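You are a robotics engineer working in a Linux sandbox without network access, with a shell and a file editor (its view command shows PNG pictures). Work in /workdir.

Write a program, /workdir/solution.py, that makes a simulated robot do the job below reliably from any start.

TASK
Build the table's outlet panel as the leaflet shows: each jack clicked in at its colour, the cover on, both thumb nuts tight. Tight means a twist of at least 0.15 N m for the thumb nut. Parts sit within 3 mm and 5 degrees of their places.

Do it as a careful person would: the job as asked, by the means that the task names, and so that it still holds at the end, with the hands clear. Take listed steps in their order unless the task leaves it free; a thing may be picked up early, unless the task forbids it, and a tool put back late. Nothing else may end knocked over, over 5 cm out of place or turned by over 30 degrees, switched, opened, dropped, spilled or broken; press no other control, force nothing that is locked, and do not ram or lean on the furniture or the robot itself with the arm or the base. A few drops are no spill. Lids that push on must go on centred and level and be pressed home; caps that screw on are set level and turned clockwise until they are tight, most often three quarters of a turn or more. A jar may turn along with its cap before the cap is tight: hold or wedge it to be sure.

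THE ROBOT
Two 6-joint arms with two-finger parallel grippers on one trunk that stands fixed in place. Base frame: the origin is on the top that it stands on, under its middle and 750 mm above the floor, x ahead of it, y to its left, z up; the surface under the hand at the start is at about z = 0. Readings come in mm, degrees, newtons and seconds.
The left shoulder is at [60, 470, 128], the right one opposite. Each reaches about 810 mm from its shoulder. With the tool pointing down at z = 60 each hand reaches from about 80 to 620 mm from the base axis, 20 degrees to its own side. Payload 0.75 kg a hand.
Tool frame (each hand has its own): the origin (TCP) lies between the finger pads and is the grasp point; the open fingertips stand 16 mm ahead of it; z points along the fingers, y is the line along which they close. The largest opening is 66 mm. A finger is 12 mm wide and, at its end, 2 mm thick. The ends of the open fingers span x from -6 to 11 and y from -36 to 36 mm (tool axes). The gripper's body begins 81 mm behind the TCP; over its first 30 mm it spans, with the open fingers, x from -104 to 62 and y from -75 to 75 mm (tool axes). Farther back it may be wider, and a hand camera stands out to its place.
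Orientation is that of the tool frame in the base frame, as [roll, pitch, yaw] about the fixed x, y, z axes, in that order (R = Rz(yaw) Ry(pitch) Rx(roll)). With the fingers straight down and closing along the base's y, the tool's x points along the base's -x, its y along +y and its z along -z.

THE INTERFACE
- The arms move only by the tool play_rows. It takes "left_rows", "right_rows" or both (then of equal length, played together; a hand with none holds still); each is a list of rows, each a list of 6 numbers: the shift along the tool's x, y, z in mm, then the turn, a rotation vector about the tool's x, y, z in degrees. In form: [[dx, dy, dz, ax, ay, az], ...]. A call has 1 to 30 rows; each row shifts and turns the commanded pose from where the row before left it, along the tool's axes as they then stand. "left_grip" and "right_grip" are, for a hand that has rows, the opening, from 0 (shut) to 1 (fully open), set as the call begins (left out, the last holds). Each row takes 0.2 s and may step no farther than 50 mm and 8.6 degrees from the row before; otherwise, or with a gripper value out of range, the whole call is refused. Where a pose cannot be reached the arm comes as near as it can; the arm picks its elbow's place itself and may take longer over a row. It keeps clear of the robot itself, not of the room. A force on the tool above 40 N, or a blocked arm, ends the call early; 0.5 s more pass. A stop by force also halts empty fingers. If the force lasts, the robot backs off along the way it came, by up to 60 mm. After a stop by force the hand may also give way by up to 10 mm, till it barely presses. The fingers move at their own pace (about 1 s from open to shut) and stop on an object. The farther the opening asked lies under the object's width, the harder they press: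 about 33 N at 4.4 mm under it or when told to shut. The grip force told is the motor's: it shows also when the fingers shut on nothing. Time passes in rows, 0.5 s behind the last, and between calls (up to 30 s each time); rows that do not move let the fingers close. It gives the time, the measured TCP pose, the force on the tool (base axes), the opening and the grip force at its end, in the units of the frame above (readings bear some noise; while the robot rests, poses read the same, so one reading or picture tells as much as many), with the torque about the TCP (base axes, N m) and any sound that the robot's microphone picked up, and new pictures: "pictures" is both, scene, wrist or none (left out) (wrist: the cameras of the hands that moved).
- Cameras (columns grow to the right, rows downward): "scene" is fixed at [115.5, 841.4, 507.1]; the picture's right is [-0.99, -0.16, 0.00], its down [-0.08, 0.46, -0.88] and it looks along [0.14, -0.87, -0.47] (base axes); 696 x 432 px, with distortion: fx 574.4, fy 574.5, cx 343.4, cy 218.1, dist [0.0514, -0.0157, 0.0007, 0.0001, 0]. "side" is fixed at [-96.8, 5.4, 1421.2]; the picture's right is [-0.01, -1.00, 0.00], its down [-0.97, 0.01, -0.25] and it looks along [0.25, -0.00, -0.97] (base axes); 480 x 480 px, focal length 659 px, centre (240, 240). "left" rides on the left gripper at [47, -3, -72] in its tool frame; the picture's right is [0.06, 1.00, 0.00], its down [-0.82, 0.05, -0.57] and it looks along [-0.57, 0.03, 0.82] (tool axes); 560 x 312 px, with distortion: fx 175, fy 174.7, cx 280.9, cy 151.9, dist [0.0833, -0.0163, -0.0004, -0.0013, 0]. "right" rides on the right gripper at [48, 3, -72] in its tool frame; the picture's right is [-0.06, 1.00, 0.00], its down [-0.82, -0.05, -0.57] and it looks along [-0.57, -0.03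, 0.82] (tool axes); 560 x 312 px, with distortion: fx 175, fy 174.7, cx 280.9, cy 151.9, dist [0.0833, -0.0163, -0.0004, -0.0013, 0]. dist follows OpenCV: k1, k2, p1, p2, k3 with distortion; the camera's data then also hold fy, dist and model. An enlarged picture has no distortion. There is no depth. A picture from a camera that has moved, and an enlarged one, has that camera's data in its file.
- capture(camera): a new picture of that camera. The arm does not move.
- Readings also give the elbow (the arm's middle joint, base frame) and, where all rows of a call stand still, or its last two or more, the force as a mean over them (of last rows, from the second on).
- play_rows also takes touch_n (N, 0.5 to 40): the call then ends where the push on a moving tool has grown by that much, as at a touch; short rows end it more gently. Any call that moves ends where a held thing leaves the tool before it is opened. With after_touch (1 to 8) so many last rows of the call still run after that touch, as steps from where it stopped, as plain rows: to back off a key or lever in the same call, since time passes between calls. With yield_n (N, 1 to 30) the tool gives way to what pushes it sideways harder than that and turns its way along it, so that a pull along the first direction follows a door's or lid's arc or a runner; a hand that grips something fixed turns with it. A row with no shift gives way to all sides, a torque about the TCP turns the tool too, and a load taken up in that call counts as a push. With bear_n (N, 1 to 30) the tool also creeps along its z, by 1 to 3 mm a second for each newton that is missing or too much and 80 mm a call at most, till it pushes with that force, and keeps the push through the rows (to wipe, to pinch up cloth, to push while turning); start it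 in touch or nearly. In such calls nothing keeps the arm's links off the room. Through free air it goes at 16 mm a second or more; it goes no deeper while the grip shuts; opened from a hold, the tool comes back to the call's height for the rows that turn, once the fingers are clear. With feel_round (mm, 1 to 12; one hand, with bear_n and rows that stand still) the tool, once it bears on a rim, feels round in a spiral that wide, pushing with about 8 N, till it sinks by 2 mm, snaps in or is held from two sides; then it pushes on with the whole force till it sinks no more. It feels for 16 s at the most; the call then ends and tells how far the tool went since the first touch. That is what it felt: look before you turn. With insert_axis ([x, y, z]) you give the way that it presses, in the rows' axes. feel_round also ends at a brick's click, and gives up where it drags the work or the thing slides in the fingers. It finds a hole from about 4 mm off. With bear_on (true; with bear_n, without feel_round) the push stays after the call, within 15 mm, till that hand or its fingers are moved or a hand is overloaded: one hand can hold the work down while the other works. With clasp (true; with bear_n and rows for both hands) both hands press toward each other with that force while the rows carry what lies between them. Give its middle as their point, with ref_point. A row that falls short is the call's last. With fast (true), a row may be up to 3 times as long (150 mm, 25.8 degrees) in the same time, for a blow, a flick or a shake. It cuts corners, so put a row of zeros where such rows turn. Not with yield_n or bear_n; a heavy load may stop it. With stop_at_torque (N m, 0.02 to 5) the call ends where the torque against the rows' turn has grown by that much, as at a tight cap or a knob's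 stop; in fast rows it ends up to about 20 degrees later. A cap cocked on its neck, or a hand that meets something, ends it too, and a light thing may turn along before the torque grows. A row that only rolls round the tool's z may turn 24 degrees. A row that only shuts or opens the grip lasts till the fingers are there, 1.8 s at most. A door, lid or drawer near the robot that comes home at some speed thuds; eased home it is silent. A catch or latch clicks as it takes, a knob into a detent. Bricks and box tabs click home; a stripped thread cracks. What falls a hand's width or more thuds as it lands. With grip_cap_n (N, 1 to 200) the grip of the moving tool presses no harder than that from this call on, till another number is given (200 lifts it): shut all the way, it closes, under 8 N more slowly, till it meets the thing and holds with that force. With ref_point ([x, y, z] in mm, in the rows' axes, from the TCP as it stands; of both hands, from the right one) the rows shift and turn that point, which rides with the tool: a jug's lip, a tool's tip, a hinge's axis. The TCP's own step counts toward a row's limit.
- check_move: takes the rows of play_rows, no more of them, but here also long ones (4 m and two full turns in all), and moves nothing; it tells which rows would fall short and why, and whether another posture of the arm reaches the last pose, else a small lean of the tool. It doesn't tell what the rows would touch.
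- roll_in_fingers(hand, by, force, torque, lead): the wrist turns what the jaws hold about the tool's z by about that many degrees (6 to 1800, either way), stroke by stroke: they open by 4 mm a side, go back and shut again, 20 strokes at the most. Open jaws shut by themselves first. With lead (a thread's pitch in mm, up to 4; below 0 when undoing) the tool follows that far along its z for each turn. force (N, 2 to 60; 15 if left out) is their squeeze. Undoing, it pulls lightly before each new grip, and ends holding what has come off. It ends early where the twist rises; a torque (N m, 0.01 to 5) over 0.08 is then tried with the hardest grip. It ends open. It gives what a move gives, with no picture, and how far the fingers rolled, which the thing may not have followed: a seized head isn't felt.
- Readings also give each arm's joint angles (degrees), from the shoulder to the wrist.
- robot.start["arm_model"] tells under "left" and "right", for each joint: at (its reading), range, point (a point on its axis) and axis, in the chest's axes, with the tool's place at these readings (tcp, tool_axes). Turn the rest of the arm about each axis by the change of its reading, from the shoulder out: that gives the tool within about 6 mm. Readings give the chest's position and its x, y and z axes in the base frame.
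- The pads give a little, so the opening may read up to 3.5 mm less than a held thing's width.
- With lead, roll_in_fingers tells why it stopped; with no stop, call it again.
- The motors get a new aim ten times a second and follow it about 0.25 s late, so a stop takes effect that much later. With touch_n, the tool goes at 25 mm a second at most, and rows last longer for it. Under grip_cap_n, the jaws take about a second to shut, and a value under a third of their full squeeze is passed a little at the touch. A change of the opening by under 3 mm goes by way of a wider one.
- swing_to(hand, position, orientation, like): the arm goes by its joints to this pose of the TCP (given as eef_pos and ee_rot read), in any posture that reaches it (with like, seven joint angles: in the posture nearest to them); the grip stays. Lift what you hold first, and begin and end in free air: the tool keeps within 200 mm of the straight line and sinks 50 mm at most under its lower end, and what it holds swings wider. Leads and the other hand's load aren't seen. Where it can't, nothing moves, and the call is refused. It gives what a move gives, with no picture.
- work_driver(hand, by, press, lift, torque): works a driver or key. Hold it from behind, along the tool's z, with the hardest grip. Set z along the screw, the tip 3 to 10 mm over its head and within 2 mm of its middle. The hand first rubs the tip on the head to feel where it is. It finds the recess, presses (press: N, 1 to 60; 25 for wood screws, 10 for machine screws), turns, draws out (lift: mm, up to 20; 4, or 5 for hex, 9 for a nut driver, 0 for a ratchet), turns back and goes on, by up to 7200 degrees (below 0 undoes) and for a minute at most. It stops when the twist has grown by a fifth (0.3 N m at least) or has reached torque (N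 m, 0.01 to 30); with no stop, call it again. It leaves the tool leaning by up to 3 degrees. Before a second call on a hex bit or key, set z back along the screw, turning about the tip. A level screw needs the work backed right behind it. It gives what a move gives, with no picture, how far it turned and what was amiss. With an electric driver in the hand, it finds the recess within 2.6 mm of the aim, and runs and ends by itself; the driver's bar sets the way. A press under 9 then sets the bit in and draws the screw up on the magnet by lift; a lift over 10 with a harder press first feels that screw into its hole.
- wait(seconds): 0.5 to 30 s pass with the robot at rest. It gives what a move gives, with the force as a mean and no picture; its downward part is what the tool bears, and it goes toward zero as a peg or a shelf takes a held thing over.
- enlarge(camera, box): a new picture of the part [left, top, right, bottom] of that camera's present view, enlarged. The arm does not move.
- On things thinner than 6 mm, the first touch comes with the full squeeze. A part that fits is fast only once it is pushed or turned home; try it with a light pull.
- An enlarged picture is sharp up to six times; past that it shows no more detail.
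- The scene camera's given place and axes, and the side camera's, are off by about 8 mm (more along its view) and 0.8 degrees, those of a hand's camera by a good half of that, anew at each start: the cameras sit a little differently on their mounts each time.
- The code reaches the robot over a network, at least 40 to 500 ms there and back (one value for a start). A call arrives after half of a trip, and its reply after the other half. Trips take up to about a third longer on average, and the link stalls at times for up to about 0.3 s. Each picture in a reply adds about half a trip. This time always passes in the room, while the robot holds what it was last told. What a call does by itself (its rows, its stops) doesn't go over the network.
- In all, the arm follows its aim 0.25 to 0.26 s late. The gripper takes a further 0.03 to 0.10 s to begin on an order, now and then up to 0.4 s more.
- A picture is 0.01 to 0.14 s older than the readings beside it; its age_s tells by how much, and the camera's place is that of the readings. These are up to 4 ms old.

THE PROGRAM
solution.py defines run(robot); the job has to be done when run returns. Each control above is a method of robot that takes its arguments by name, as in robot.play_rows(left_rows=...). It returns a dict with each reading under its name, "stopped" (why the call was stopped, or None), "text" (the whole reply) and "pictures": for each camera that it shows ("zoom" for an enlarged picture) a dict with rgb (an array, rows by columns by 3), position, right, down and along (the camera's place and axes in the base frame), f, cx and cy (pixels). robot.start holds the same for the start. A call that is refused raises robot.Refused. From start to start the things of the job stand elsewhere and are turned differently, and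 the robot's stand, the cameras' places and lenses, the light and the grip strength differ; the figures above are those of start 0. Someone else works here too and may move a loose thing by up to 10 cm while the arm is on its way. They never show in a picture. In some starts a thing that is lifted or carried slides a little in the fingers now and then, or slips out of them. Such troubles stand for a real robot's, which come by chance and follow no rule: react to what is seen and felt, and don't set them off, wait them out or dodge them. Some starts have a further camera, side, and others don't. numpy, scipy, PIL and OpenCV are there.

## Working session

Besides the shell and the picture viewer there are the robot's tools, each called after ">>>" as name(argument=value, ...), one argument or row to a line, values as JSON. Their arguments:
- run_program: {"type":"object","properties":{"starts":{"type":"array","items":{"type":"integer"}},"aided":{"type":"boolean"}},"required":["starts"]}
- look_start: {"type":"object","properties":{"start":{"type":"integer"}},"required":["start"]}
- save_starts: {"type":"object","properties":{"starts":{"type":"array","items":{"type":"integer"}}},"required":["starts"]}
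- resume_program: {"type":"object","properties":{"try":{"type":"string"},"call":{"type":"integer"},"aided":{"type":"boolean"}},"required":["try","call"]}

Start 0 reads:
time_s: 0.0
left_eef_pos: [310.5, 168.3, 279.9]
left_ee_rot: [179.4, -0.7, 179.9]
left_force: [0.0, 0.6, 1.3]
left_ft_torque: [-0.03, -0.05, -0.01]
left_opening: 65.9
left_grasp_force: 0.2
left_joint angles: [50.2, 8.3, 0.0, 69.6, 0.2, 103.1, 50.1]
left_elbow: [125.5, 393.9, 414.8]
right_eef_pos: [326.6, -134.0, 210.8]
right_ee_rot: [-179.3, -0.5, -179.8]
right_force: [0.1, 0.4, -0.1]
right_ft_torque: [0.04, -0.03, -0.03]
right_opening: 66.1
right_grasp_force: 0.1
right_joint angles: [51.6, 14.4, 0.0, 74.4, 0.0, 92.1, 51.3]
right_elbow: [141.2, -366.5, 404.4]
chest position: [0.0, 0.0, 127.8]
chest axes: [[1.0, -0.0002, 0.0], [0.0002, 1.0, 0.0], [0.0, 0.0, 1.0]]
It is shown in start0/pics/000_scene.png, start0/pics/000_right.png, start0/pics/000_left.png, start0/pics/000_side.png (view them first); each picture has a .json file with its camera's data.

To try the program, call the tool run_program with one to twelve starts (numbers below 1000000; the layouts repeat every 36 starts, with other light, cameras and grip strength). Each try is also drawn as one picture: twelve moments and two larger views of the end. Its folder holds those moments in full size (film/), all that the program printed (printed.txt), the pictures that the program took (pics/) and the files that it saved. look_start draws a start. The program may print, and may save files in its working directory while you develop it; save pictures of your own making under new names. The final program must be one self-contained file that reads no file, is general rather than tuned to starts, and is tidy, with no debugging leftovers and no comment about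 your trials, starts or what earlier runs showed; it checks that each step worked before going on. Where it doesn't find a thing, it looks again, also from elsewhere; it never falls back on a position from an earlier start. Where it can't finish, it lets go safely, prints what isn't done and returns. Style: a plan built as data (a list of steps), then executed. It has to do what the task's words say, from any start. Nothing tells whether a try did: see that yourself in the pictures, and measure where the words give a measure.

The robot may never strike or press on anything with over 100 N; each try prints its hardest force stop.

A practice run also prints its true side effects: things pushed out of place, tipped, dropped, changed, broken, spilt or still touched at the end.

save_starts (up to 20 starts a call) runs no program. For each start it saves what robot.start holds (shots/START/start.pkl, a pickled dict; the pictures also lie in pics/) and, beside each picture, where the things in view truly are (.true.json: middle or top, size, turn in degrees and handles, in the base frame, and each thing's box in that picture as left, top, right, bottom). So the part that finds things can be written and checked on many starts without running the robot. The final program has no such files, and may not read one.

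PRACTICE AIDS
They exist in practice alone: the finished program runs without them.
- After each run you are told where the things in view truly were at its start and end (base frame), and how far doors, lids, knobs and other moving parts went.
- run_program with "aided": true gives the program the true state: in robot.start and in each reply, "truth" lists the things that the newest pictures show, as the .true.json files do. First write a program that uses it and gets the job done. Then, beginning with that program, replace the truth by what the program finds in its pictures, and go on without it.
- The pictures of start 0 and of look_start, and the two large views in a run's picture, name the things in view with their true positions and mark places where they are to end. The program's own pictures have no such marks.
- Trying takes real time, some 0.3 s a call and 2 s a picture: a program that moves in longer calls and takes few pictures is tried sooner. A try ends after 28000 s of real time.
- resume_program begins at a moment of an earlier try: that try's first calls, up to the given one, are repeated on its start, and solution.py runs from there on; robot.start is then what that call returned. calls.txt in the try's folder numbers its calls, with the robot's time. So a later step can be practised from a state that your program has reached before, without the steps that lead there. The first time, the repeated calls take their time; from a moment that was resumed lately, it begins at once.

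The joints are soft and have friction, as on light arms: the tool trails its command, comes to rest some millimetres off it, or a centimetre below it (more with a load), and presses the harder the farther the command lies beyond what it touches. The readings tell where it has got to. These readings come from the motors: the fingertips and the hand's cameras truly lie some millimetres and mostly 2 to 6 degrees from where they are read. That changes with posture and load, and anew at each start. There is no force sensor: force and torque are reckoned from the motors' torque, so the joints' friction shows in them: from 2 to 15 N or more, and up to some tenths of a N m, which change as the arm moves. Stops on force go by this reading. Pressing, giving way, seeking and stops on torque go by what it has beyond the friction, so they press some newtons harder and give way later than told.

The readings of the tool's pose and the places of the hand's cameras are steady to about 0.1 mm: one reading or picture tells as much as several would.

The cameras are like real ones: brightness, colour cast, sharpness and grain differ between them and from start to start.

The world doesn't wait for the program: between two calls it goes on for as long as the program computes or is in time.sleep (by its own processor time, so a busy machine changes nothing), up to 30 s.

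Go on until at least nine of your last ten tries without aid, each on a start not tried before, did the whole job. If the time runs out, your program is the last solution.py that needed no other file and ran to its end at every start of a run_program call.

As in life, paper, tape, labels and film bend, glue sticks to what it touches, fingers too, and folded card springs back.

```bash
cd /workdir; ls -laR . | head -60; cat start0/pics/*.json; nproc; free -g; python3 -c "import cv2, scipy, numpy; print(cv2.__version__, scipy.__version__, numpy.__version__)"
```

```text
.:
total 16
drwxr-xr-x  4 agent agent 4096 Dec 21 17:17 .
drwxr-xr-x 22 root  root  4096 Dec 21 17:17 ..
drwxr-xr-x  2 agent agent 4096 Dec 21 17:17 pics
drwxr-xr-x  3 agent agent 4096 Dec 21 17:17 start0

./pics:
total 8
drwxr-xr-x 2 agent agent 4096 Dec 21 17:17 .
drwxr-xr-x 4 agent agent 4096 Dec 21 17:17 ..

./start0:
total 12
drwxr-xr-x 3 agent agent 4096 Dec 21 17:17 .
drwxr-xr-x 4 agent agent 4096 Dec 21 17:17 ..
drwxr-xr-x 2 agent agent 4096 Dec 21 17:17 pics

./start0/pics:
total 1180
drwxr-xr-x 2 agent agent   4096 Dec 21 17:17 .
drwxr-xr-x 3 agent agent   4096 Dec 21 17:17 ..
-rw-r--r-- 1 agent agent    275 Jan  1  1970 000_left.json
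-rw-r--r-- 1 agent agent 223732 Jan  1  1970 000_left.png
-rw-r--r-- 1 agent agent    278 Jan  1  1970 000_right.json
-rw-r--r-- 1 agent agent 225325 Jan  1  1970 000_right.png
-rw-r--r-- 1 agent agent    274 Jan  1  1970 000_scene.json
-rw-r--r-- 1 agent agent 414662 Jan  1  1970 000_scene.png
-rw-r--r-- 1 agent agent    194 Jan  1  1970 000_side.json
-rw-r--r-- 1 agent agent 307408 Jan  1  1970 000_side.png
{"position": [263.6, 164.8, 352.8], "right": [-0.0587, 0.9983, 0.0105], "down": [0.8245, 0.0425, 0.5643], "along": [0.5629, 0.0417, -0.8255], "f": 175.0, "cx": 280.9, "cy": 151.9, "fy": 174.7, "dist": [0.0833, -0.0163, -0.0004, -0.0013, 0], "model": "radial", "age_s": 0.025}{"position": [279.3, -130.8, 282.3], "right": [0.0557, 0.9983, -0.0136], "down": [0.8224, -0.0381, 0.5677], "along": [0.5663, -0.0428, -0.8231], "f": 175.0, "cx": 280.9, "cy": 151.9, "fy": 174.7, "dist": [0.0833, -0.0163, -0.0004, -0.0013, 0], "model": "radial", "age_s": 0.034}{"position": [115.5, 841.4, 507.1], "right": [-0.9868, -0.1619, 0.0], "down": [-0.0762, 0.4649, -0.8821], "along": [0.1428, -0.8705, -0.4711], "f": 574.4, "cx": 343.4, "cy": 218.1, "fy": 574.5, "dist": [0.0514, -0.0157, 0.0007, 0.0001, 0], "model": "radial", "age_s": 0.056}{"position": [-96.8, 5.4, 1421.2], "right": [-0.0124, -0.9999, 0.0], "down": [-0.9689, 0.012, -0.2473], "along": [0.2473, -0.0031, -0.9689], "f": 659.4, "cx": 240.0, "cy": 240.0, "age_s": 0.095}2
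               total        used        free      shared  buff/cache   available
Mem:               3           0           3           0           0           3
Swap:              0           0           0
4.12.0 1.16.1 2.3.5
```

View /workdir/start0/pics/000_scene.png

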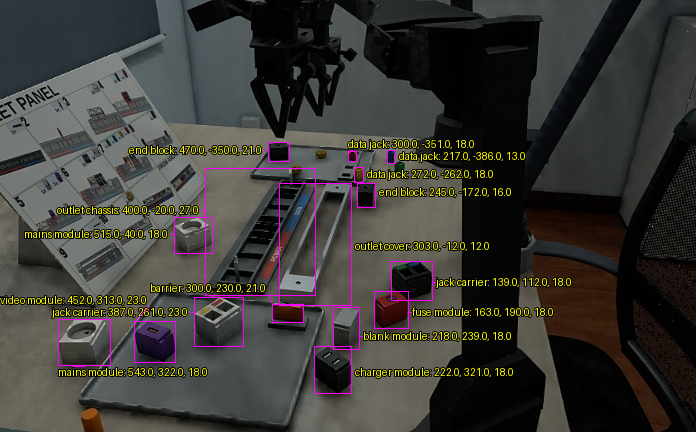

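View /workdir/start0/pics/000_right.png

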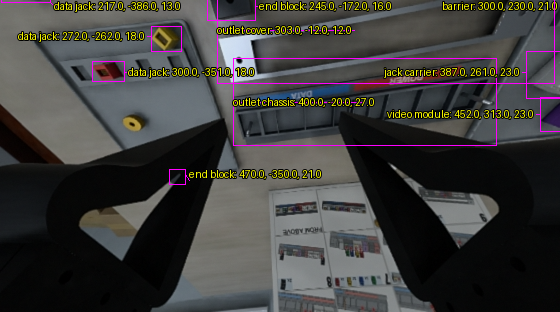

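View /workdir/start0/pics/000_left.png

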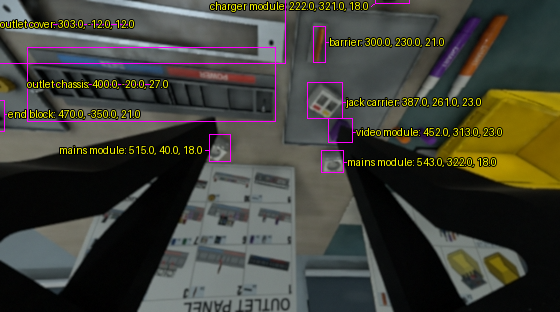

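View /workdir/start0/pics/000_side.png

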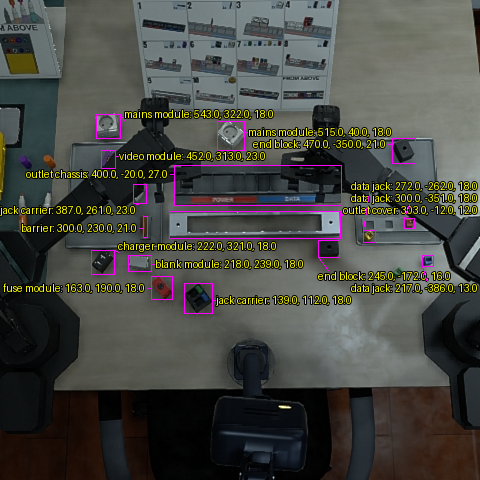

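>>> save_starts(
  starts=[0,1,2,3,4,5,6,7,8,9,10,11,12,13,14,15,16,17],
)

```text
shots/0: start.pkl, pics/000_scene.true.json, pics/000_right.true.json, pics/000_left.true.json, pics/000_side.true.json
shots/1: start.pkl, pics/000_scene.true.json, pics/000_right.true.json, pics/000_left.true.json, pics/000_side.true.json
shots/2: start.pkl, pics/000_scene.true.json, pics/000_right.true.json, pics/000_left.true.json, pics/000_side.true.json
shots/3: start.pkl, pics/000_scene.true.json, pics/000_right.true.json, pics/000_left.true.json, pics/000_side.true.json
shots/4: start.pkl, pics/000_scene.true.json, pics/000_right.true.json, pics/000_left.true.json, pics/000_side.true.json
shots/5: start.pkl, pics/000_scene.true.json, pics/000_right.true.json, pics/000_left.true.json, pics/000_side.true.json
shots/6: start.pkl, pics/000_scene.true.json, pics/000_right.true.json, pics/000_left.true.json, pics/000_side.true.json
shots/7: start.pkl, pics/000_scene.true.json, pics/000_right.true.json, pics/000_left.true.json, pics/000_side.true.json
shots/8: start.pkl, pics/000_scene.true.json, pics/000_right.true.json, pics/000_left.true.json, pics/000_side.true.json
shots/9: start.pkl, pics/000_scene.true.json, pics/000_right.true.json, pics/000_left.true.json, pics/000_side.true.json
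shots/10: start.pkl, pics/000_scene.true.json, pics/000_right.true.json, pics/000_left.true.json, pics/000_side.true.json
shots/11: start.pkl, pics/000_scene.true.json, pics/000_right.true.json, pics/000_left.true.json, pics/000_side.true.json
shots/12: start.pkl, pics/000_scene.true.json, pics/000_right.true.json, pics/000_left.true.json, pics/000_side.true.json
shots/13: start.pkl, pics/000_scene.true.json, pics/000_right.true.json, pics/000_left.true.json, pics/000_side.true.json
shots/14: start.pkl, pics/000_scene.true.json, pics/000_right.true.json, pics/000_left.true.json, pics/000_side.true.json
shots/15: start.pkl, pics/000_scene.true.json, pics/000_right.true.json, pics/000_left.true.json, pics/000_side.true.json
shots/16: start.pkl, pics/000_scene.true.json, pics/000_right.true.json, pics/000_left.true.json, pics/000_side.true.json
shots/17: start.pkl, pics/000_scene.true.json, pics/000_right.true.json, pics/000_left.true.json, pics/000_side.true.json
```

>>> look_start(
  start=1,
)

```text
time_s: 0.0
left_eef_pos: [363.1, 205.7, 211.0]
left_ee_rot: [179.4, -0.6, 179.7]
left_force: [0.1, -0.4, 0.2]
left_ft_torque: [-0.01, 0.03, 0.01]
left_opening: 65.9
left_grasp_force: 0.1
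left_joint angles: [41.1, 8.9, 0.0, 81.9, 0.0, 90.1, 40.8]
left_elbow: [139.4, 400.7, 414.8]
right_eef_pos: [333.5, -114.6, 241.1]
right_ee_rot: [-179.3, -0.8, -179.8]
right_force: [-0.1, -0.1, 0.8]
right_ft_torque: [0.02, -0.03, 0.05]
right_opening: 66.0
right_grasp_force: 0.0
right_joint angles: [52.4, 19.5, 0.0, 60.9, 0.2, 100.6, 52.1]
right_elbow: [155.3, -344.7, 389.6]
chest position: [-0.1, -0.1, 128.0]
chest axes: [[1.0, -0.0002, 0.0], [0.0002, 1.0, 0.0], [0.0, 0.0, 1.0]]
pictures: runs/002_start1/pics/000_scene.png, runs/002_start1/pics/000_right.png, runs/002_start1/pics/000_left.png, runs/002_start1/pics/000_side.png
```

```bash
cd /workdir; ls shots/0/pics; python3 -c "
import pickle, json
s=pickle.load(open('shots/0/start.pkl','rb'))
for k,v in s.items():
    if k=='pictures':
        for c,p in v.items(): print(c,{kk:(vv.shape if kk=='rgb' else vv) for kk,vv in p.items()})
    else: print(k, v)
"; cat shots/0/pics/000_side.true.json
```

```text
000_left.json
000_left.png
000_left.true.json
000_right.json
000_right.png
000_right.true.json
000_scene.json
000_scene.png
000_scene.true.json
000_side.json
000_side.png
000_side.true.json
stopped None
text time_s: 0.0
left_eef_pos: [310.5, 168.3, 279.9]
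left_ee_rot: [179.4, -0.7, 179.9]
left_force: [0.0, 0.6, 1.3]
left_ft_torque: [-0.03, -0.05, -0.01]
left_opening: 65.9
left_grasp_force: 0.2
left_joint angles: [50.2, 8.3, 0.0, 69.6, 0.2, 103.1, 50.1]
left_elbow: [125.5, 393.9, 414.8]
right_eef_pos: [326.6, -134.0, 210.8]
right_ee_rot: [-179.3, -0.5, -179.8]
right_force: [0.1, 0.4, -0.1]
right_ft_torque: [0.04, -0.03, -0.03]
right_opening: 66.1
right_grasp_force: 0.1
right_joint angles: [51.6, 14.4, 0.0, 74.4, 0.0, 92.1, 51.3]
right_elbow: [141.2, -366.5, 404.4]
chest position: [0.0, 0.0, 127.8]
chest axes: [[1.0, -0.0002, 0.0], [0.0002, 1.0, 0.0], [0.0, 0.0, 1.0]]
time_s 0.0
left_eef_pos [310.5, 168.3, 279.9]
left_ee_rot [179.4, -0.7, 179.9]
left_force [0.0, 0.6, 1.3]
left_ft_torque [-0.03, -0.05, -0.01]
left_opening 65.9
left_grasp_force 0.2
left_joint angles [50.2, 8.3, 0.0, 69.6, 0.2, 103.1, 50.1]
left_elbow [125.5, 393.9, 414.8]
right_eef_pos [326.6, -134.0, 210.8]
right_ee_rot [-179.3, -0.5, -179.8]
right_force [0.1, 0.4, -0.1]
right_ft_torque [0.04, -0.03, -0.03]
right_opening 66.1
right_grasp_force 0.1
right_joint angles [51.6, 14.4, 0.0, 74.4, 0.0, 92.1, 51.3]
right_elbow [141.2, -366.5, 404.4]
chest position [0.0, 0.0, 127.8]
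chest axes [[1.0, -0.0002, 0.0], [0.0002, 1.0, 0.0], [0.0, 0.0, 1.0]]
scene {'position': array([115.5, 841.4, 507.1]), 'right': array([-0.9868, -0.1619,  0.    ]), 'down': array([-0.0762,  0.4649, -0.8821]), 'along': array([ 0.1428, -0.8705, -0.4711]), 'f': 574.4, 'cx': 343.4, 'cy': 218.1, 'fy': 574.5, 'dist': array([ 0.0514, -0.0157,  0.0007,  0.0001,  0.    ]), 'model': 'radial', 'age_s': 0.056, 'rgb': (432, 696, 3)}
right {'position': array([ 279.3, -130.8,  282.3]), 'right': array([ 0.0557,  0.9983, -0.0136]), 'down': array([ 0.8224, -0.0381,  0.5677]), 'along': array([ 0.5663, -0.0428, -0.8231]), 'f': 175.0, 'cx': 280.9, 'cy': 151.9, 'fy': 174.7, 'dist': array([ 0.0833, -0.0163, -0.0004, -0.0013,  0.    ]), 'model': 'radial', 'age_s': 0.034, 'rgb': (312, 560, 3)}
left {'position': array([263.6, 164.8, 352.8]), 'right': array([-0.0587,  0.9983,  0.0105]), 'down': array([0.8245, 0.0425, 0.5643]), 'along': array([ 0.5629,  0.0417, -0.8255]), 'f': 175.0, 'cx': 280.9, 'cy': 151.9, 'fy': 174.7, 'dist': array([ 0.0833, -0.0163, -0.0004, -0.0013,  0.    ]), 'model': 'radial', 'age_s': 0.025, 'rgb': (312, 560, 3)}
side {'position': array([ -96.8,    5.4, 1421.2]), 'right': array([-0.0124, -0.9999,  0.    ]), 'down': array([-0.9689,  0.012 , -0.2473]), 'along': array([ 0.2473, -0.0031, -0.9689]), 'f': 659.4, 'cx': 240.0, 'cy': 240.0, 'age_s': 0.095, 'rgb': (480, 480, 3)}
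arm_model {'left': {'at': [50.22, 8.26, 0.0, 69.59, 0.2, 103.13, 50.13], 'range': [[-175.0, 175.0], [-104.0, 70.0], [0.0, 0.0], [2.0, 178.0], [-175.0, 175.0], [-105.0, 126.0], [-175.0, 175.0]], 'point': [[60.0, 470.0, -48.0], [60.0, 470.0, 0.0], [60.0, 470.0, 0.0], [125.3, 391.6, 288.4], [250.4, 241.3, 330.5], [312.9, 166.2, 351.5], [311.5, 167.4, 246.8]], 'axis': [[0.0, 0.0, -1.0], [0.7685, 0.6399, 0.0], [0.0, 0.0, 0.0], [0.7685, 0.6399, 0.0], [-0.6255, 0.7513, -0.2106], [0.7689, 0.6393, -0.0034], [0.0134, -0.0109, 0.9999]], 'slides': [False, False, False, False, False, False, False], 'tcp': [310.3, 168.4, 151.8], 'tool_axes': [[-0.9999, 0.0015, 0.0126], [0.0016, 0.9999, 0.0108], [-0.0126, 0.0109, -0.9999]]}, 'right': {'at': [51.58, 14.36, 0.0, 74.38, 0.0, 92.14, 51.34], 'range': [[-175.0, 175.0], [-104.0, 70.0], [0.0, 0.0], [2.0, 178.0], [-175.0, 175.0], [-105.0, 126.0], [-175.0, 175.0]], 'point': [[60.0, -470.0, -48.0], [60.0, -470.0, 0.0], [60.0, -470.0, 0.0], [142.1, -366.5, 275.9], [266.3, -209.8, 280.3], [328.4, -131.5, 282.5], [327.4, -132.8, 177.8]], 'axis': [[0.0, 0.0, 1.0], [-0.7835, 0.6214, 0.0], [0.0, 0.0, 0.0], [-0.7835, 0.6214, 0.0], [0.6212, 0.7833, 0.0221], [-0.7835, 0.6214, 0.0], [-0.0096, -0.012, -0.9999]], 'slides': [False, False, False, False, False, False, False], 'tcp': [326.6, -133.9, 82.8], 'tool_axes': [[-1.0, -0.0034, 0.0088], [-0.0035, 0.9999, -0.012], [-0.0088, -0.012, -0.9999]]}}
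{"time_s": 0.0, "things": [{"name": "outlet chassis", "centre": [400.0, -20.0, 27.0], "size": [374.0, 92.0, 54.0], "yaw": -90.0, "tilt": 0, "foot_top_z": [0.0, 54.0], "box": [174, 165, 341, 205]}, {"name": "mains module", "centre": [543.0, 322.0, 18.0], "size": [45.0, 42.0, 36.0], "yaw": -81.0, "tilt": 0, "foot_top_z": [0.0, 37.0], "box": [96, 114, 120, 138]}, {"name": "jack carrier", "centre": [387.0, 261.0, 23.0], "size": [45.0, 42.0, 36.0], "yaw": 64.0, "tilt": 0, "foot_top_z": [5.0, 42.0], "box": [133, 184, 146, 203]}, {"name": "video module", "centre": [452.0, 313.0, 23.0], "size": [22.0, 42.0, 36.0], "yaw": -106.0, "tilt": 0, "foot_top_z": [5.0, 42.0], "box": [101, 150, 115, 168]}, {"name": "jack carrier", "centre": [139.0, 112.0, 18.0], "size": [45.0, 42.0, 36.0], "yaw": 36.0, "tilt": 0, "foot_top_z": [0.0, 37.0], "box": [184, 283, 212, 313]}, {"name": "fuse module", "centre": [163.0, 190.0, 18.0], "size": [22.0, 42.0, 36.0], "yaw": 130.0, "tilt": 0, "foot_top_z": [0.0, 37.0], "box": [151, 276, 172, 299]}, {"name": "mains module", "centre": [515.0, 40.0, 18.0], "size": [45.0, 42.0, 36.0], "yaw": -129.0, "tilt": 0, "foot_top_z": [0.0, 37.0], "box": [217, 121, 244, 150]}, {"name": "blank module", "centre": [218.0, 239.0, 18.0], "size": [22.0, 42.0, 36.0], "yaw": -10.0, "tilt": 0, "foot_top_z": [0.0, 37.0], "box": [128, 255, 151, 271]}, {"name": "charger module", "centre": [222.0, 321.0, 18.0], "size": [22.0, 42.0, 36.0], "yaw": 55.0, "tilt": 0, "foot_top_z": [0.0, 37.0], "box": [91, 250, 114, 274]}, {"name": "barrier", "centre": [300.0, 230.0, 21.0], "size": [4.0, 42.0, 32.0], "yaw": -90.0, "tilt": 0, "foot_top_z": [5.0, 37.0], "box": [143, 216, 147, 237]}, {"name": "end block", "centre": [245.0, -172.0, 16.0], "size": [30.0, 42.0, 32.0], "yaw": 2.0, "tilt": 0, "foot_top_z":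 [0.0, 32.0], "box": [318, 240, 339, 257]}, {"name": "end block", "centre": [470.0, -350.0, 21.0], "size": [30.0, 42.0, 32.0], "yaw": -68.0, "tilt": 0, "foot_top_z": [5.0, 37.0], "box": [392, 138, 415, 163]}, {"name": "outlet cover", "centre": [303.0, -12.0, 12.0], "size": [374.0, 50.0, 24.0], "yaw": -90.0, "tilt": 0, "foot_top_z": [0.0, 24.0], "box": [169, 211, 340, 238]}, {"name": "data jack", "centre": [300.0, -351.0, 18.0], "size": [15.0, 17.0, 26.0], "yaw": -90.0, "tilt": 0, "foot_top_z": [5.0, 31.0], "box": [404, 218, 414, 228]}, {"name": "data jack", "centre": [272.0, -262.0, 18.0], "size": [15.0, 17.0, 26.0], "yaw": -147.0, "tilt": 0, "foot_top_z": [5.0, 31.0], "box": [363, 230, 375, 242]}, {"name": "data jack", "centre": [217.0, -386.0, 13.0], "size": [15.0, 17.0, 26.0], "yaw": 95.0, "tilt": 0, "foot_top_z": [0.0, 26.0], "box": [422, 255, 433, 266]}]}
```

View /workdir/runs/002_start1/pics/000_scene.png

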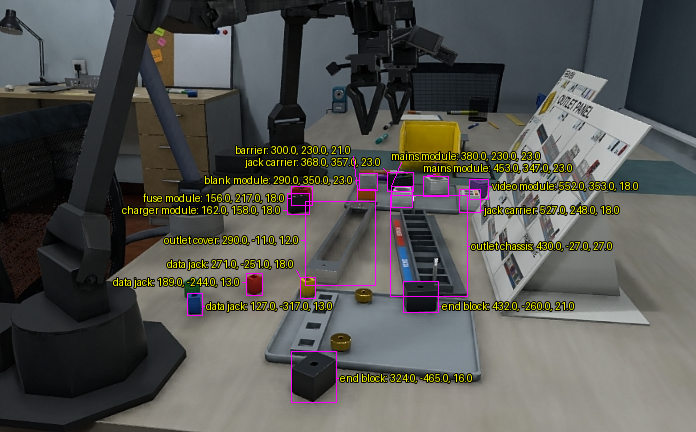

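View /workdir/runs/002_start1/pics/000_side.png

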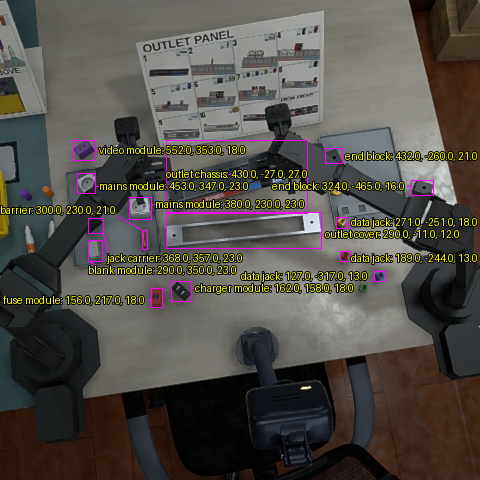

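```bash
cd /workdir; cat > solution.py <<'EOF'
import numpy as np
from PIL import Image
def run(robot):
    def z(cam, box, name):
        r = robot.enlarge(camera=cam, box=box)
        p = r['pictures']['zoom']
        print(name, p['rgb'].shape, {k:v for k,v in p.items() if k!='rgb'})
        print(r['text'])
        Image.fromarray(p['rgb']).save(name+'.png')
    z('side',[130,0,345,120],'leaf_all')
    z('side',[135,5,240,60],'leaf_a')
    z('side',[235,5,340,60],'leaf_b')
    z('side',[135,55,240,115],'leaf_c')
    z('side',[235,55,340,115],'leaf_d')
    z('side',[160,150,350,250],'chassis')
    z('scene',[190,160,380,310],'chassis_s')
    z('scene',[240,130,420,210],'tray_s')
    z('scene',[50,250,440,400],'mods_s')
EOF
python3 - <<'EOF'
import json,glob
for s in range(18):
    fs=sorted(glob.glob(f'shots/{s}/pics/*.true.json'))
    T={}
    for f in fs:
        for t in json.load(open(f))['things']:
            T[(t['name'],tuple(t['centre']))]=t
    c=json.load(open(f'shots/{s}/pics/000_scene.json'))
    print(s,len(fs),c['position'],len(T))
    for k in sorted(T): print('    ',k,T[k]['yaw'],T[k]['size'] if s==0 else '', {kk:vv for kk,vv in T[k].items() if kk not in('name','centre','size','yaw','tilt','foot_top_z','box')} or '') if s<6 else None
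EOF
```

```text
0 4 [115.5, 841.4, 507.1] 16
     ('barrier', (300.0, 230.0, 21.0)) -90.0 [4.0, 42.0, 32.0] 
     ('blank module', (218.0, 239.0, 18.0)) -10.0 [22.0, 42.0, 36.0] 
     ('charger module', (222.0, 321.0, 18.0)) 55.0 [22.0, 42.0, 36.0] 
     ('data jack', (217.0, -386.0, 13.0)) 95.0 [15.0, 17.0, 26.0] 
     ('data jack', (272.0, -262.0, 18.0)) -147.0 [15.0, 17.0, 26.0] 
     ('data jack', (300.0, -351.0, 18.0)) -90.0 [15.0, 17.0, 26.0] 
     ('end block', (245.0, -172.0, 16.0)) 2.0 [30.0, 42.0, 32.0] 
     ('end block', (470.0, -350.0, 21.0)) -68.0 [30.0, 42.0, 32.0] 
     ('fuse module', (163.0, 190.0, 18.0)) 130.0 [22.0, 42.0, 36.0] 
     ('jack carrier', (139.0, 112.0, 18.0)) 36.0 [45.0, 42.0, 36.0] 
     ('jack carrier', (387.0, 261.0, 23.0)) 64.0 [45.0, 42.0, 36.0] 
     ('mains module', (515.0, 40.0, 18.0)) -129.0 [45.0, 42.0, 36.0] 
     ('mains module', (543.0, 322.0, 18.0)) -81.0 [45.0, 42.0, 36.0] 
     ('outlet chassis', (400.0, -20.0, 27.0)) -90.0 [374.0, 92.0, 54.0] 
     ('outlet cover', (303.0, -12.0, 12.0)) -90.0 [374.0, 50.0, 24.0] 
     ('video module', (452.0, 313.0, 23.0)) -106.0 [22.0, 42.0, 36.0] 
1 4 [427.3, -992.6, 376.6] 16
     ('barrier', (300.0, 230.0, 21.0)) -90.0  
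     ('blank module', (290.0, 350.0, 23.0)) 92.0  
     ('charger module', (162.0, 158.0, 18.0)) -51.0  
     ('data jack', (127.0, -317.0, 13.0)) -74.0  
     ('data jack', (189.0, -244.0, 13.0)) -30.0  
     ('data jack', (271.0, -251.0, 18.0)) -49.0  
     ('end block', (324.0, -465.0, 16.0)) 154.0  
     ('end block', (432.0, -260.0, 21.0)) -76.0  
     ('fuse module', (156.0, 217.0, 18.0)) -96.0  
     ('jack carrier', (368.0, 357.0, 23.0)) 34.0  
     ('jack carrier', (527.0, 248.0, 18.0)) 90.0  
     ('mains module', (380.0, 230.0, 23.0)) -90.0  
     ('mains module', (453.0, 347.0, 23.0)) 22.0  
     ('outlet chassis', (430.0, -27.0, 27.0)) -82.0  
     ('outlet cover', (290.0, -11.0, 12.0)) -93.0  
     ('video module', (552.0, 353.0, 18.0)) 28.0  
2 4 [807.5, -813.2, 490.5] 16
     ('barrier', (300.0, 230.0, 21.0)) -90.0  
     ('blank module', (191.0, 349.0, 18.0)) -137.0  
     ('charger module', (198.0, 234.0, 18.0)) 96.0  
     ('data jack', (126.0, -155.0, 13.0)) 179.0  
     ('data jack', (209.0, -404.0, 13.0)) 73.0  
     ('data jack', (274.0, -407.0, 18.0)) -161.0  
     ('end block', (191.0, -347.0, 16.0)) 0.0  
     ('end block', (463.0, -276.0, 21.0)) -112.0  
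     ('fuse module', (461.0, 290.0, 23.0)) -145.0  
     ('jack carrier', (344.0, 320.0, 23.0)) 89.0  
     ('jack carrier', (559.0, 349.0, 18.0)) 27.0  
     ('mains module', (210.0, 100.0, 18.0)) 71.0  
     ('mains module', (433.0, 357.0, 23.0)) -89.0  
     ('outlet chassis', (390.0, -30.0, 27.0)) -86.0  
     ('outlet cover', (284.0, -15.0, 12.0)) -91.0  
     ('video module', (485.0, 55.0, 18.0)) -161.0  
3 4 [-23.9, -961.0, 429.4] 16
     ('barrier', (300.0, 180.0, 21.0)) -90.0  
     ('blank module', (272.0, 303.0, 23.0)) 5.0  
     ('charger module', (288.0, 229.0, 23.0)) -93.0  
     ('data jack', (104.0, -288.0, 13.0)) 55.0  
     ('data jack', (215.0, -395.0, 13.0)) -64.0  
     ('data jack', (358.0, -319.0, 18.0)) -84.0  
     ('end block', (498.0, -100.0, 16.0)) -131.0  
     ('end block', (502.0, -230.0, 16.0)) 166.0  
     ('fuse module', (172.0, 110.0, 18.0)) 104.0  
     ('jack carrier', (454.0, 248.0, 23.0)) 83.0  
     ('jack carrier', (495.0, 41.0, 18.0)) 103.0  
     ('mains module', (518.0, 381.0, 18.0)) 171.0  
     ('mains module', (553.0, 239.0, 18.0)) -173.0  
     ('outlet chassis', (400.0, -70.0, 27.0)) -90.0  
     ('outlet cover', (304.0, -73.0, 12.0)) -89.0  
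     ('video module', (437.0, 161.0, 23.0)) 85.0  
4 4 [-417.1, 537.7, 467.9] 16
     ('barrier', (250.0, 180.0, 21.0)) -90.0  
     ('blank module', (259.0, 218.0, 23.0)) -79.0  
     ('charger module', (166.0, 194.0, 18.0)) 26.0  
     ('data jack', (160.0, -345.0, 13.0)) -75.0  
     ('data jack', (221.0, -428.0, 18.0)) -165.0  
     ('data jack', (271.0, -548.0, 13.0)) 118.0  
     ('end block', (402.0, -522.0, 16.0)) -86.0  
     ('end block', (504.0, -459.0, 16.0)) 107.0  
     ('fuse module', (313.0, 289.0, 23.0)) -94.0  
     ('jack carrier', (391.0, 182.0, 23.0)) 51.0  
     ('jack carrier', (419.0, 329.0, 23.0)) -174.0  
     ('mains module', (92.0, 201.0, 18.0)) -128.0  
     ('mains module', (506.0, 157.0, 18.0)) -87.0  
     ('outlet chassis', (346.0, -70.0, 27.0)) -90.0  
     ('outlet cover', (186.0, -70.0, 12.0)) -111.0  
     ('video module', (468.0, 36.0, 18.0)) 123.0  
5 4 [-404.9, -540.0, 541.1] 16
     ('barrier', (300.0, 230.0, 21.0)) -90.0  
     ('blank module', (138.0, 172.0, 18.0)) 124.0  
     ('charger module', (278.0, 321.0, 23.0)) -23.0  
     ('data jack', (103.0, -282.0, 13.0)) 44.0  
     ('data jack', (211.0, -255.0, 13.0)) 92.0  
     ('data jack', (327.0, -334.0, 18.0)) 21.0  
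     ('end block', (537.0, -398.0, 16.0)) -173.0  
     ('end block', (548.0, -289.0, 16.0)) 32.0  
     ('fuse module', (470.0, 263.0, 23.0)) 151.0  
     ('jack carrier', (146.0, 255.0, 18.0)) -69.0  
     ('jack carrier', (531.0, 482.0, 18.0)) -167.0  
     ('mains module', (390.0, 299.0, 23.0)) 34.0  
     ('mains module', (540.0, 281.0, 18.0)) -7.0  
     ('outlet chassis', (430.0, -22.0, 27.0)) -91.0  
     ('outlet cover', (279.0, -11.0, 12.0)) -97.0  
     ('video module', (539.0, 351.0, 18.0)) 5.0  
6 4 [860.1, 632.8, 471.3] 16
7 4 [258.3, -996.0, 523.8] 16
8 4 [338.2, -949.4, 495.6] 16
9 4 [707.8, 680.4, 337.6] 16
10 4 [421.2, -980.6, 375.1] 16
11 4 [150.5, -885.8, 306.0] 16
12 4 [-31.6, -966.0, 498.3] 16
13 4 [172.7, -1140.8, 453.3] 16
14 4 [-317.4, 615.4, 552.1] 16
15 4 [-112.2, -918.6, 412.2] 16
16 4 [252.7, -931.2, 398.5] 16
17 4 [603.3, -824.5, 410.3] 16
```

>>> run_program(
  starts=[0],
  aided=true,
)

```text
start 0: the program ran to its end; ended at 4 s after 9 calls; force stops 0; side effects: none; picture: runs/003_start0/film.png
truly, at the start (base frame, mm): outlet chassis middle [400.0, -20.0, 27.0], turned -90.0 degrees; mains module middle [543.0, 322.0, 18.0], turned -81.0 degrees; jack carrier middle [387.0, 261.0, 23.0], turned 64.0 degrees; video module middle [452.0, 313.0, 23.0], turned -106.0 degrees; jack carrier middle [139.0, 112.0, 18.0], turned 36.0 degrees; fuse module middle [163.0, 190.0, 18.0], turned 130.0 degrees; mains module middle [515.0, 40.0, 18.0], turned -129.0 degrees; blank module middle [218.0, 239.0, 18.0], turned -10.0 degrees; charger module middle [222.0, 321.0, 18.0], turned 55.0 degrees; barrier middle [300.0, 230.0, 21.0], turned -90.0 degrees; end block middle [245.0, -172.0, 16.0], turned 2.0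 degrees; end block middle [470.0, -350.0, 21.0], turned -68.0 degrees; outlet cover middle [303.0, -12.0, 12.0], turned -90.0 degrees; data jack middle [300.0, -351.0, 18.0], turned -90.0 degrees; data jack middle [272.0, -262.0, 18.0], turned -147.0 degrees; data jack middle [217.0, -386.0, 13.0], turned 95.0 degrees
truly, at the end (base frame, mm): outlet chassis middle [400.0, -20.0, 27.0], turned -90.0 degrees; mains module middle [543.0, 322.0, 18.0], turned -81.0 degrees; jack carrier middle [387.0, 261.0, 23.0], turned 64.0 degrees; video module middle [452.0, 313.0, 23.0], turned -106.0 degrees; jack carrier middle [139.0, 112.0, 18.0], turned 36.0 degrees; fuse module middle [163.0, 190.0, 18.0], turned 130.0 degrees; mains module middle [515.0, 40.0, 18.0], turned -129.0 degrees; blank module middle [218.0, 239.0, 18.0], turned -10.0 degrees; charger module middle [222.0, 321.0, 18.0], turned 55.0 degrees; barrier middle [300.0, 230.0, 21.0], turned -90.0 degrees; end block middle [245.0, -172.0, 16.0], turned 2.0 degrees; end block middle [470.0, -350.0, 21.0], turned -68.0 degrees; outlet cover middle [303.0, -12.0, 12.0], turned -90.0 degrees; data jack middle [300.0, -351.0, 18.0], turned -90.0 degrees; data jack middle [272.0, -262.0, 18.0], turned -147.0 degrees; data jack middle [217.0, -386.0, 13.0], turned 95.0 degrees
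, 'cx': 245.6, 'cy': 535.8, 'age_s': 0.045}
2.23 times; it has an f, cx and cy of its own
leaf_a (480, 480, 3) {'position': array([ -96.8,    5.4, 1421.2]), 'right': array([-0.0124, -0.9999,  0.    ]), 'down': array([-0.9689,  0.012 , -0.2473]), 'along': array([ 0.2473, -0.0031, -0.9689]), 'f': 3014.4, 'cx': 480.0, 'cy': 1097.1, 'age_s': 0.044}
4.57 times; it has an f, cx and cy of its own
leaf_b (480, 480, 3) {'position': array([ -96.8,    5.4, 1421.2]), 'right': array([-0.0124, -0.9999,  0.    ]), 'down': array([-0.9689,  0.012 , -0.2473]), 'along': array([ 0.2473, -0.0031, -0.9689]), 'f': 3014.4, 'cx': 22.9, 'cy': 1097.1, 'age_s': 0.084}
4.57 times; it has an f, cx and cy of its own
leaf_c (480, 480, 3) {'position': array([ -96.8,    5.4, 1421.2]), 'right': array([-0.0124, -0.9999,  0.    ]), 'down': array([-0.9689,  0.012 , -0.2473]), 'along': array([ 0.2473, -0.0031, -0.9689]), 'f': 3014.4, 'cx': 480.0, 'cy': 948.6, 'age_s': 0.084}
4.57 times; it has an f, cx and cy of its own
leaf_d (480, 480, 3) {'position': array([ -96.8,    5.4, 1421.2]), 'right': array([-0.0124, -0.9999,  0.    ]), 'down': array([-0.9689,  0.012 , -0.2473]), 'along': array([ 0.2473, -0.0031, -0.9689]), 'f': 3014.4, 'cx': 22.9, 'cy': 948.6, 'age_s': 0.084}
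4.57 times; it has an f, cx and cy of its own
chassis (480, 480, 3) {'position': array([ -96.8,    5.4, 1421.2]), 'right': array([-0.0124, -0.9999,  0.    ]), 'down': array([-0.9689,  0.012 , -0.2473]), 'along': array([ 0.2473, -0.0031, -0.9689]), 'f': 1665.8, 'cx': 202.1, 'cy': 341.1, 'age_s': 0.103}
2.53 times; it has an f, cx and cy of its own
chassis_s (434, 696, 3) {'position': array([115.5, 841.4, 507.1]), 'right': array([-0.9868, -0.1619,  0.    ]), 'down': array([-0.0762,  0.4649, -0.8821]), 'along': array([ 0.1428, -0.8705, -0.4711]), 'f': 1665.8, 'cx': 516.5, 'cy': 168.2, 'age_s': 0.075}
2.90 times; it has an f, cx and cy of its own
tray_s (434, 696, 3) {'position': array([115.5, 841.4, 507.1]), 'right': array([-0.9868, -0.1619,  0.    ]), 'down': array([-0.0762,  0.4649, -0.8821]), 'along': array([ 0.1428, -0.8705, -0.4711]), 'f': 2223.8, 'cx': 399.7, 'cy': 403.0, 'age_s': 0.088}
3.87 times; it has an f, cx and cy of its own
mods_s (434, 696, 3) {'position': array([115.5, 841.4, 507.1]), 'right': array([-0.9868, -0.1619,  0.    ]), 'down': array([-0.0762,  0.4649, -0.8821]), 'along': array([ 0.1428, -0.8705, -0.4711]), 'f': 1034.8, 'cx': 522.2, 'cy': 42.4, 'age_s': 0.054}
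1.80 times; it has an f, cx and cy of its own
```

```bash
cd /workdir; ls -R runs/003_start0; cd runs/003_start0; python3 -c "
from PIL import Image
W=Image.new('RGB',(1920,1920))
for i,n in enumerate('abcd'):
    W.paste(Image.open(f'leaf_{n}.png').resize((960,960),Image.LANCZOS),((i%2)*960,(i//2)*960))
W.save('/tmp/leaf.png')"
```

```text
runs/003_start0:
calls.txt
chassis.png
chassis_s.png
film
film.png
leaf_a.png
leaf_all.png
leaf_b.png
leaf_c.png
leaf_d.png
mods_s.png
pics
printed.txt
solution.py
tray_s.png

runs/003_start0/film:
00_0s.png
01_0s.png
02_0s.png
03_0s.png
04_0s.png
05_0s.png
06_4s.png
07_4s.png
08_4s.png
09_4s.png
10_4s.png
11_4s.png

runs/003_start0/pics:
000_left.json
000_left.png
000_right.json
000_right.png
000_scene.json
000_scene.png
000_side.json
000_side.png
001_zoom.json
001_zoom.png
002_zoom.json
002_zoom.png
003_zoom.json
003_zoom.png
004_zoom.json
004_zoom.png
005_zoom.json
005_zoom.png
006_zoom.json
006_zoom.png
007_zoom.json
007_zoom.png
008_zoom.json
008_zoom.png
009_zoom.json
009_zoom.png
```

View /tmp/leaf.png

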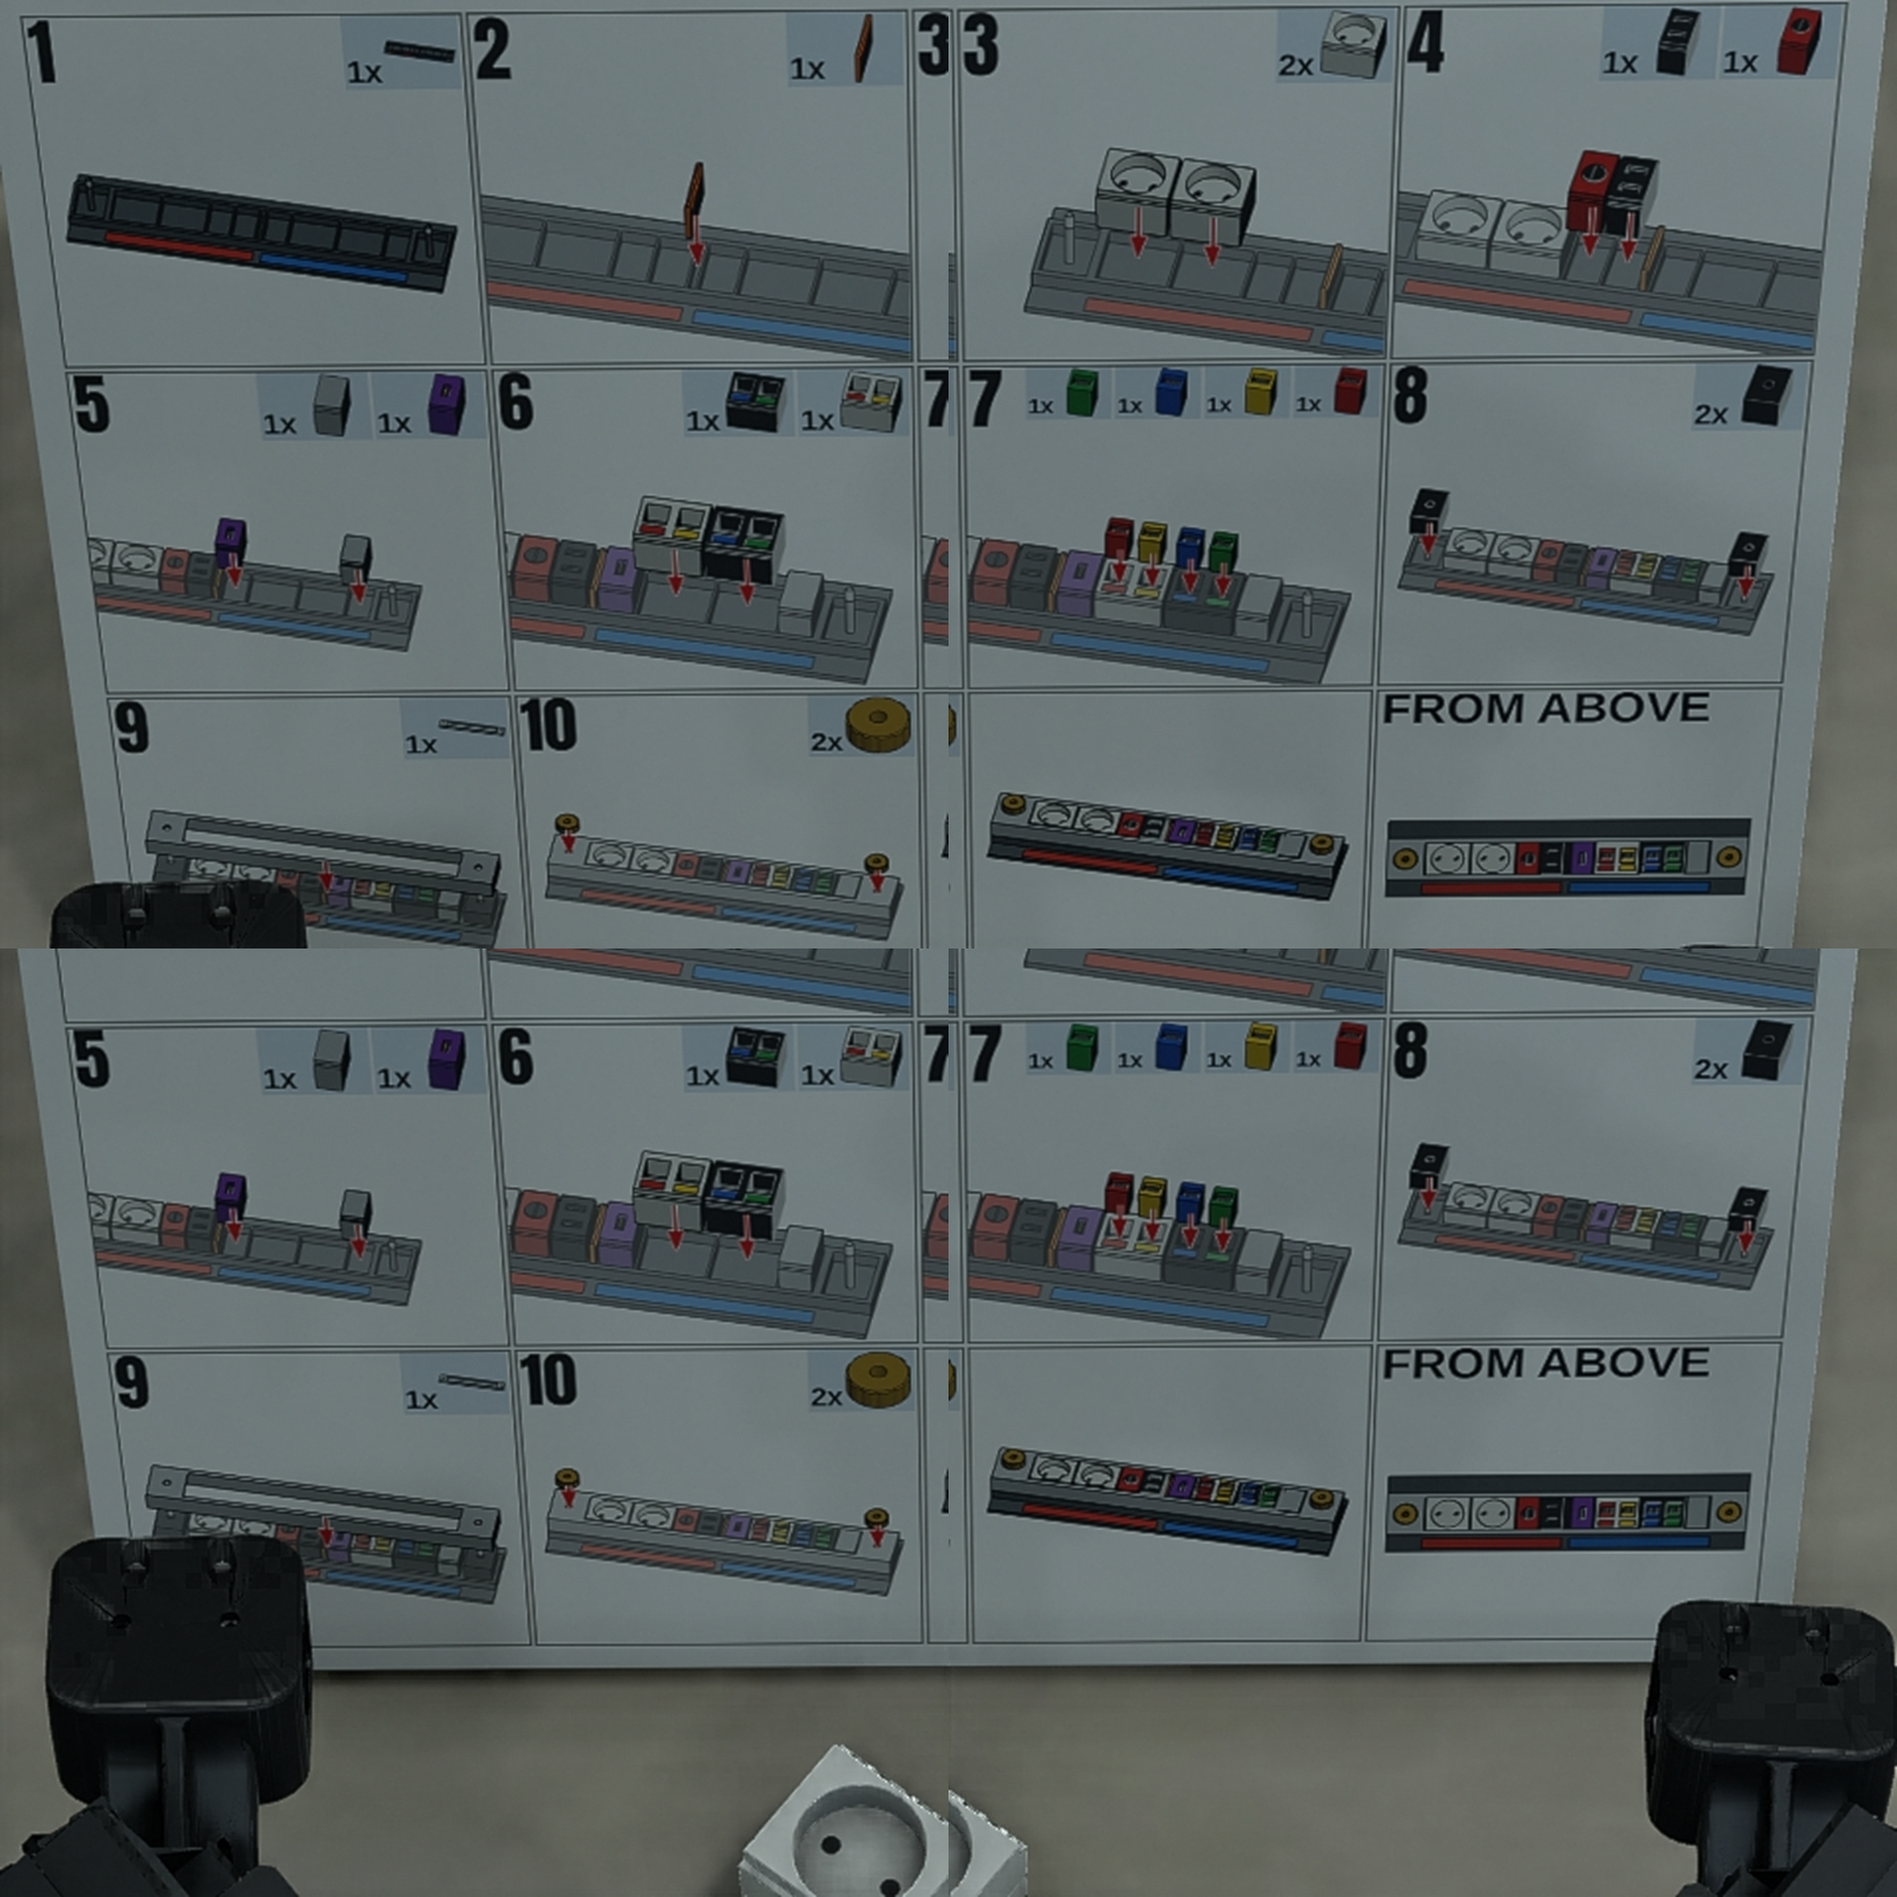

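```bash
cd /workdir/runs/003_start0; python3 -c "
from PIL import Image
W=Image.new('RGB',(1900,1500))
W.paste(Image.open('chassis.png').resize((860,860),Image.LANCZOS),(0,0))
W.paste(Image.open('chassis_s.png').resize((1040,650),Image.LANCZOS),(860,0))
W.paste(Image.open('tray_s.png').resize((1040,650),Image.LANCZOS),(860,700))
W.paste(Image.open('mods_s.png').resize((860,536),Image.LANCZOS),(0,880))
W=W.point(lambda v:int(255*(v/255)**0.65))
W.save('/tmp/a.png')"; cat calls.txt
```

```text
1 0.1 s enlarge
2 0.6 s enlarge
3 1.0 s enlarge
4 1.4 s enlarge
5 1.8 s enlarge
6 2.2 s enlarge
7 2.6 s enlarge
8 3.1 s enlarge
9 3.6 s enlarge
```

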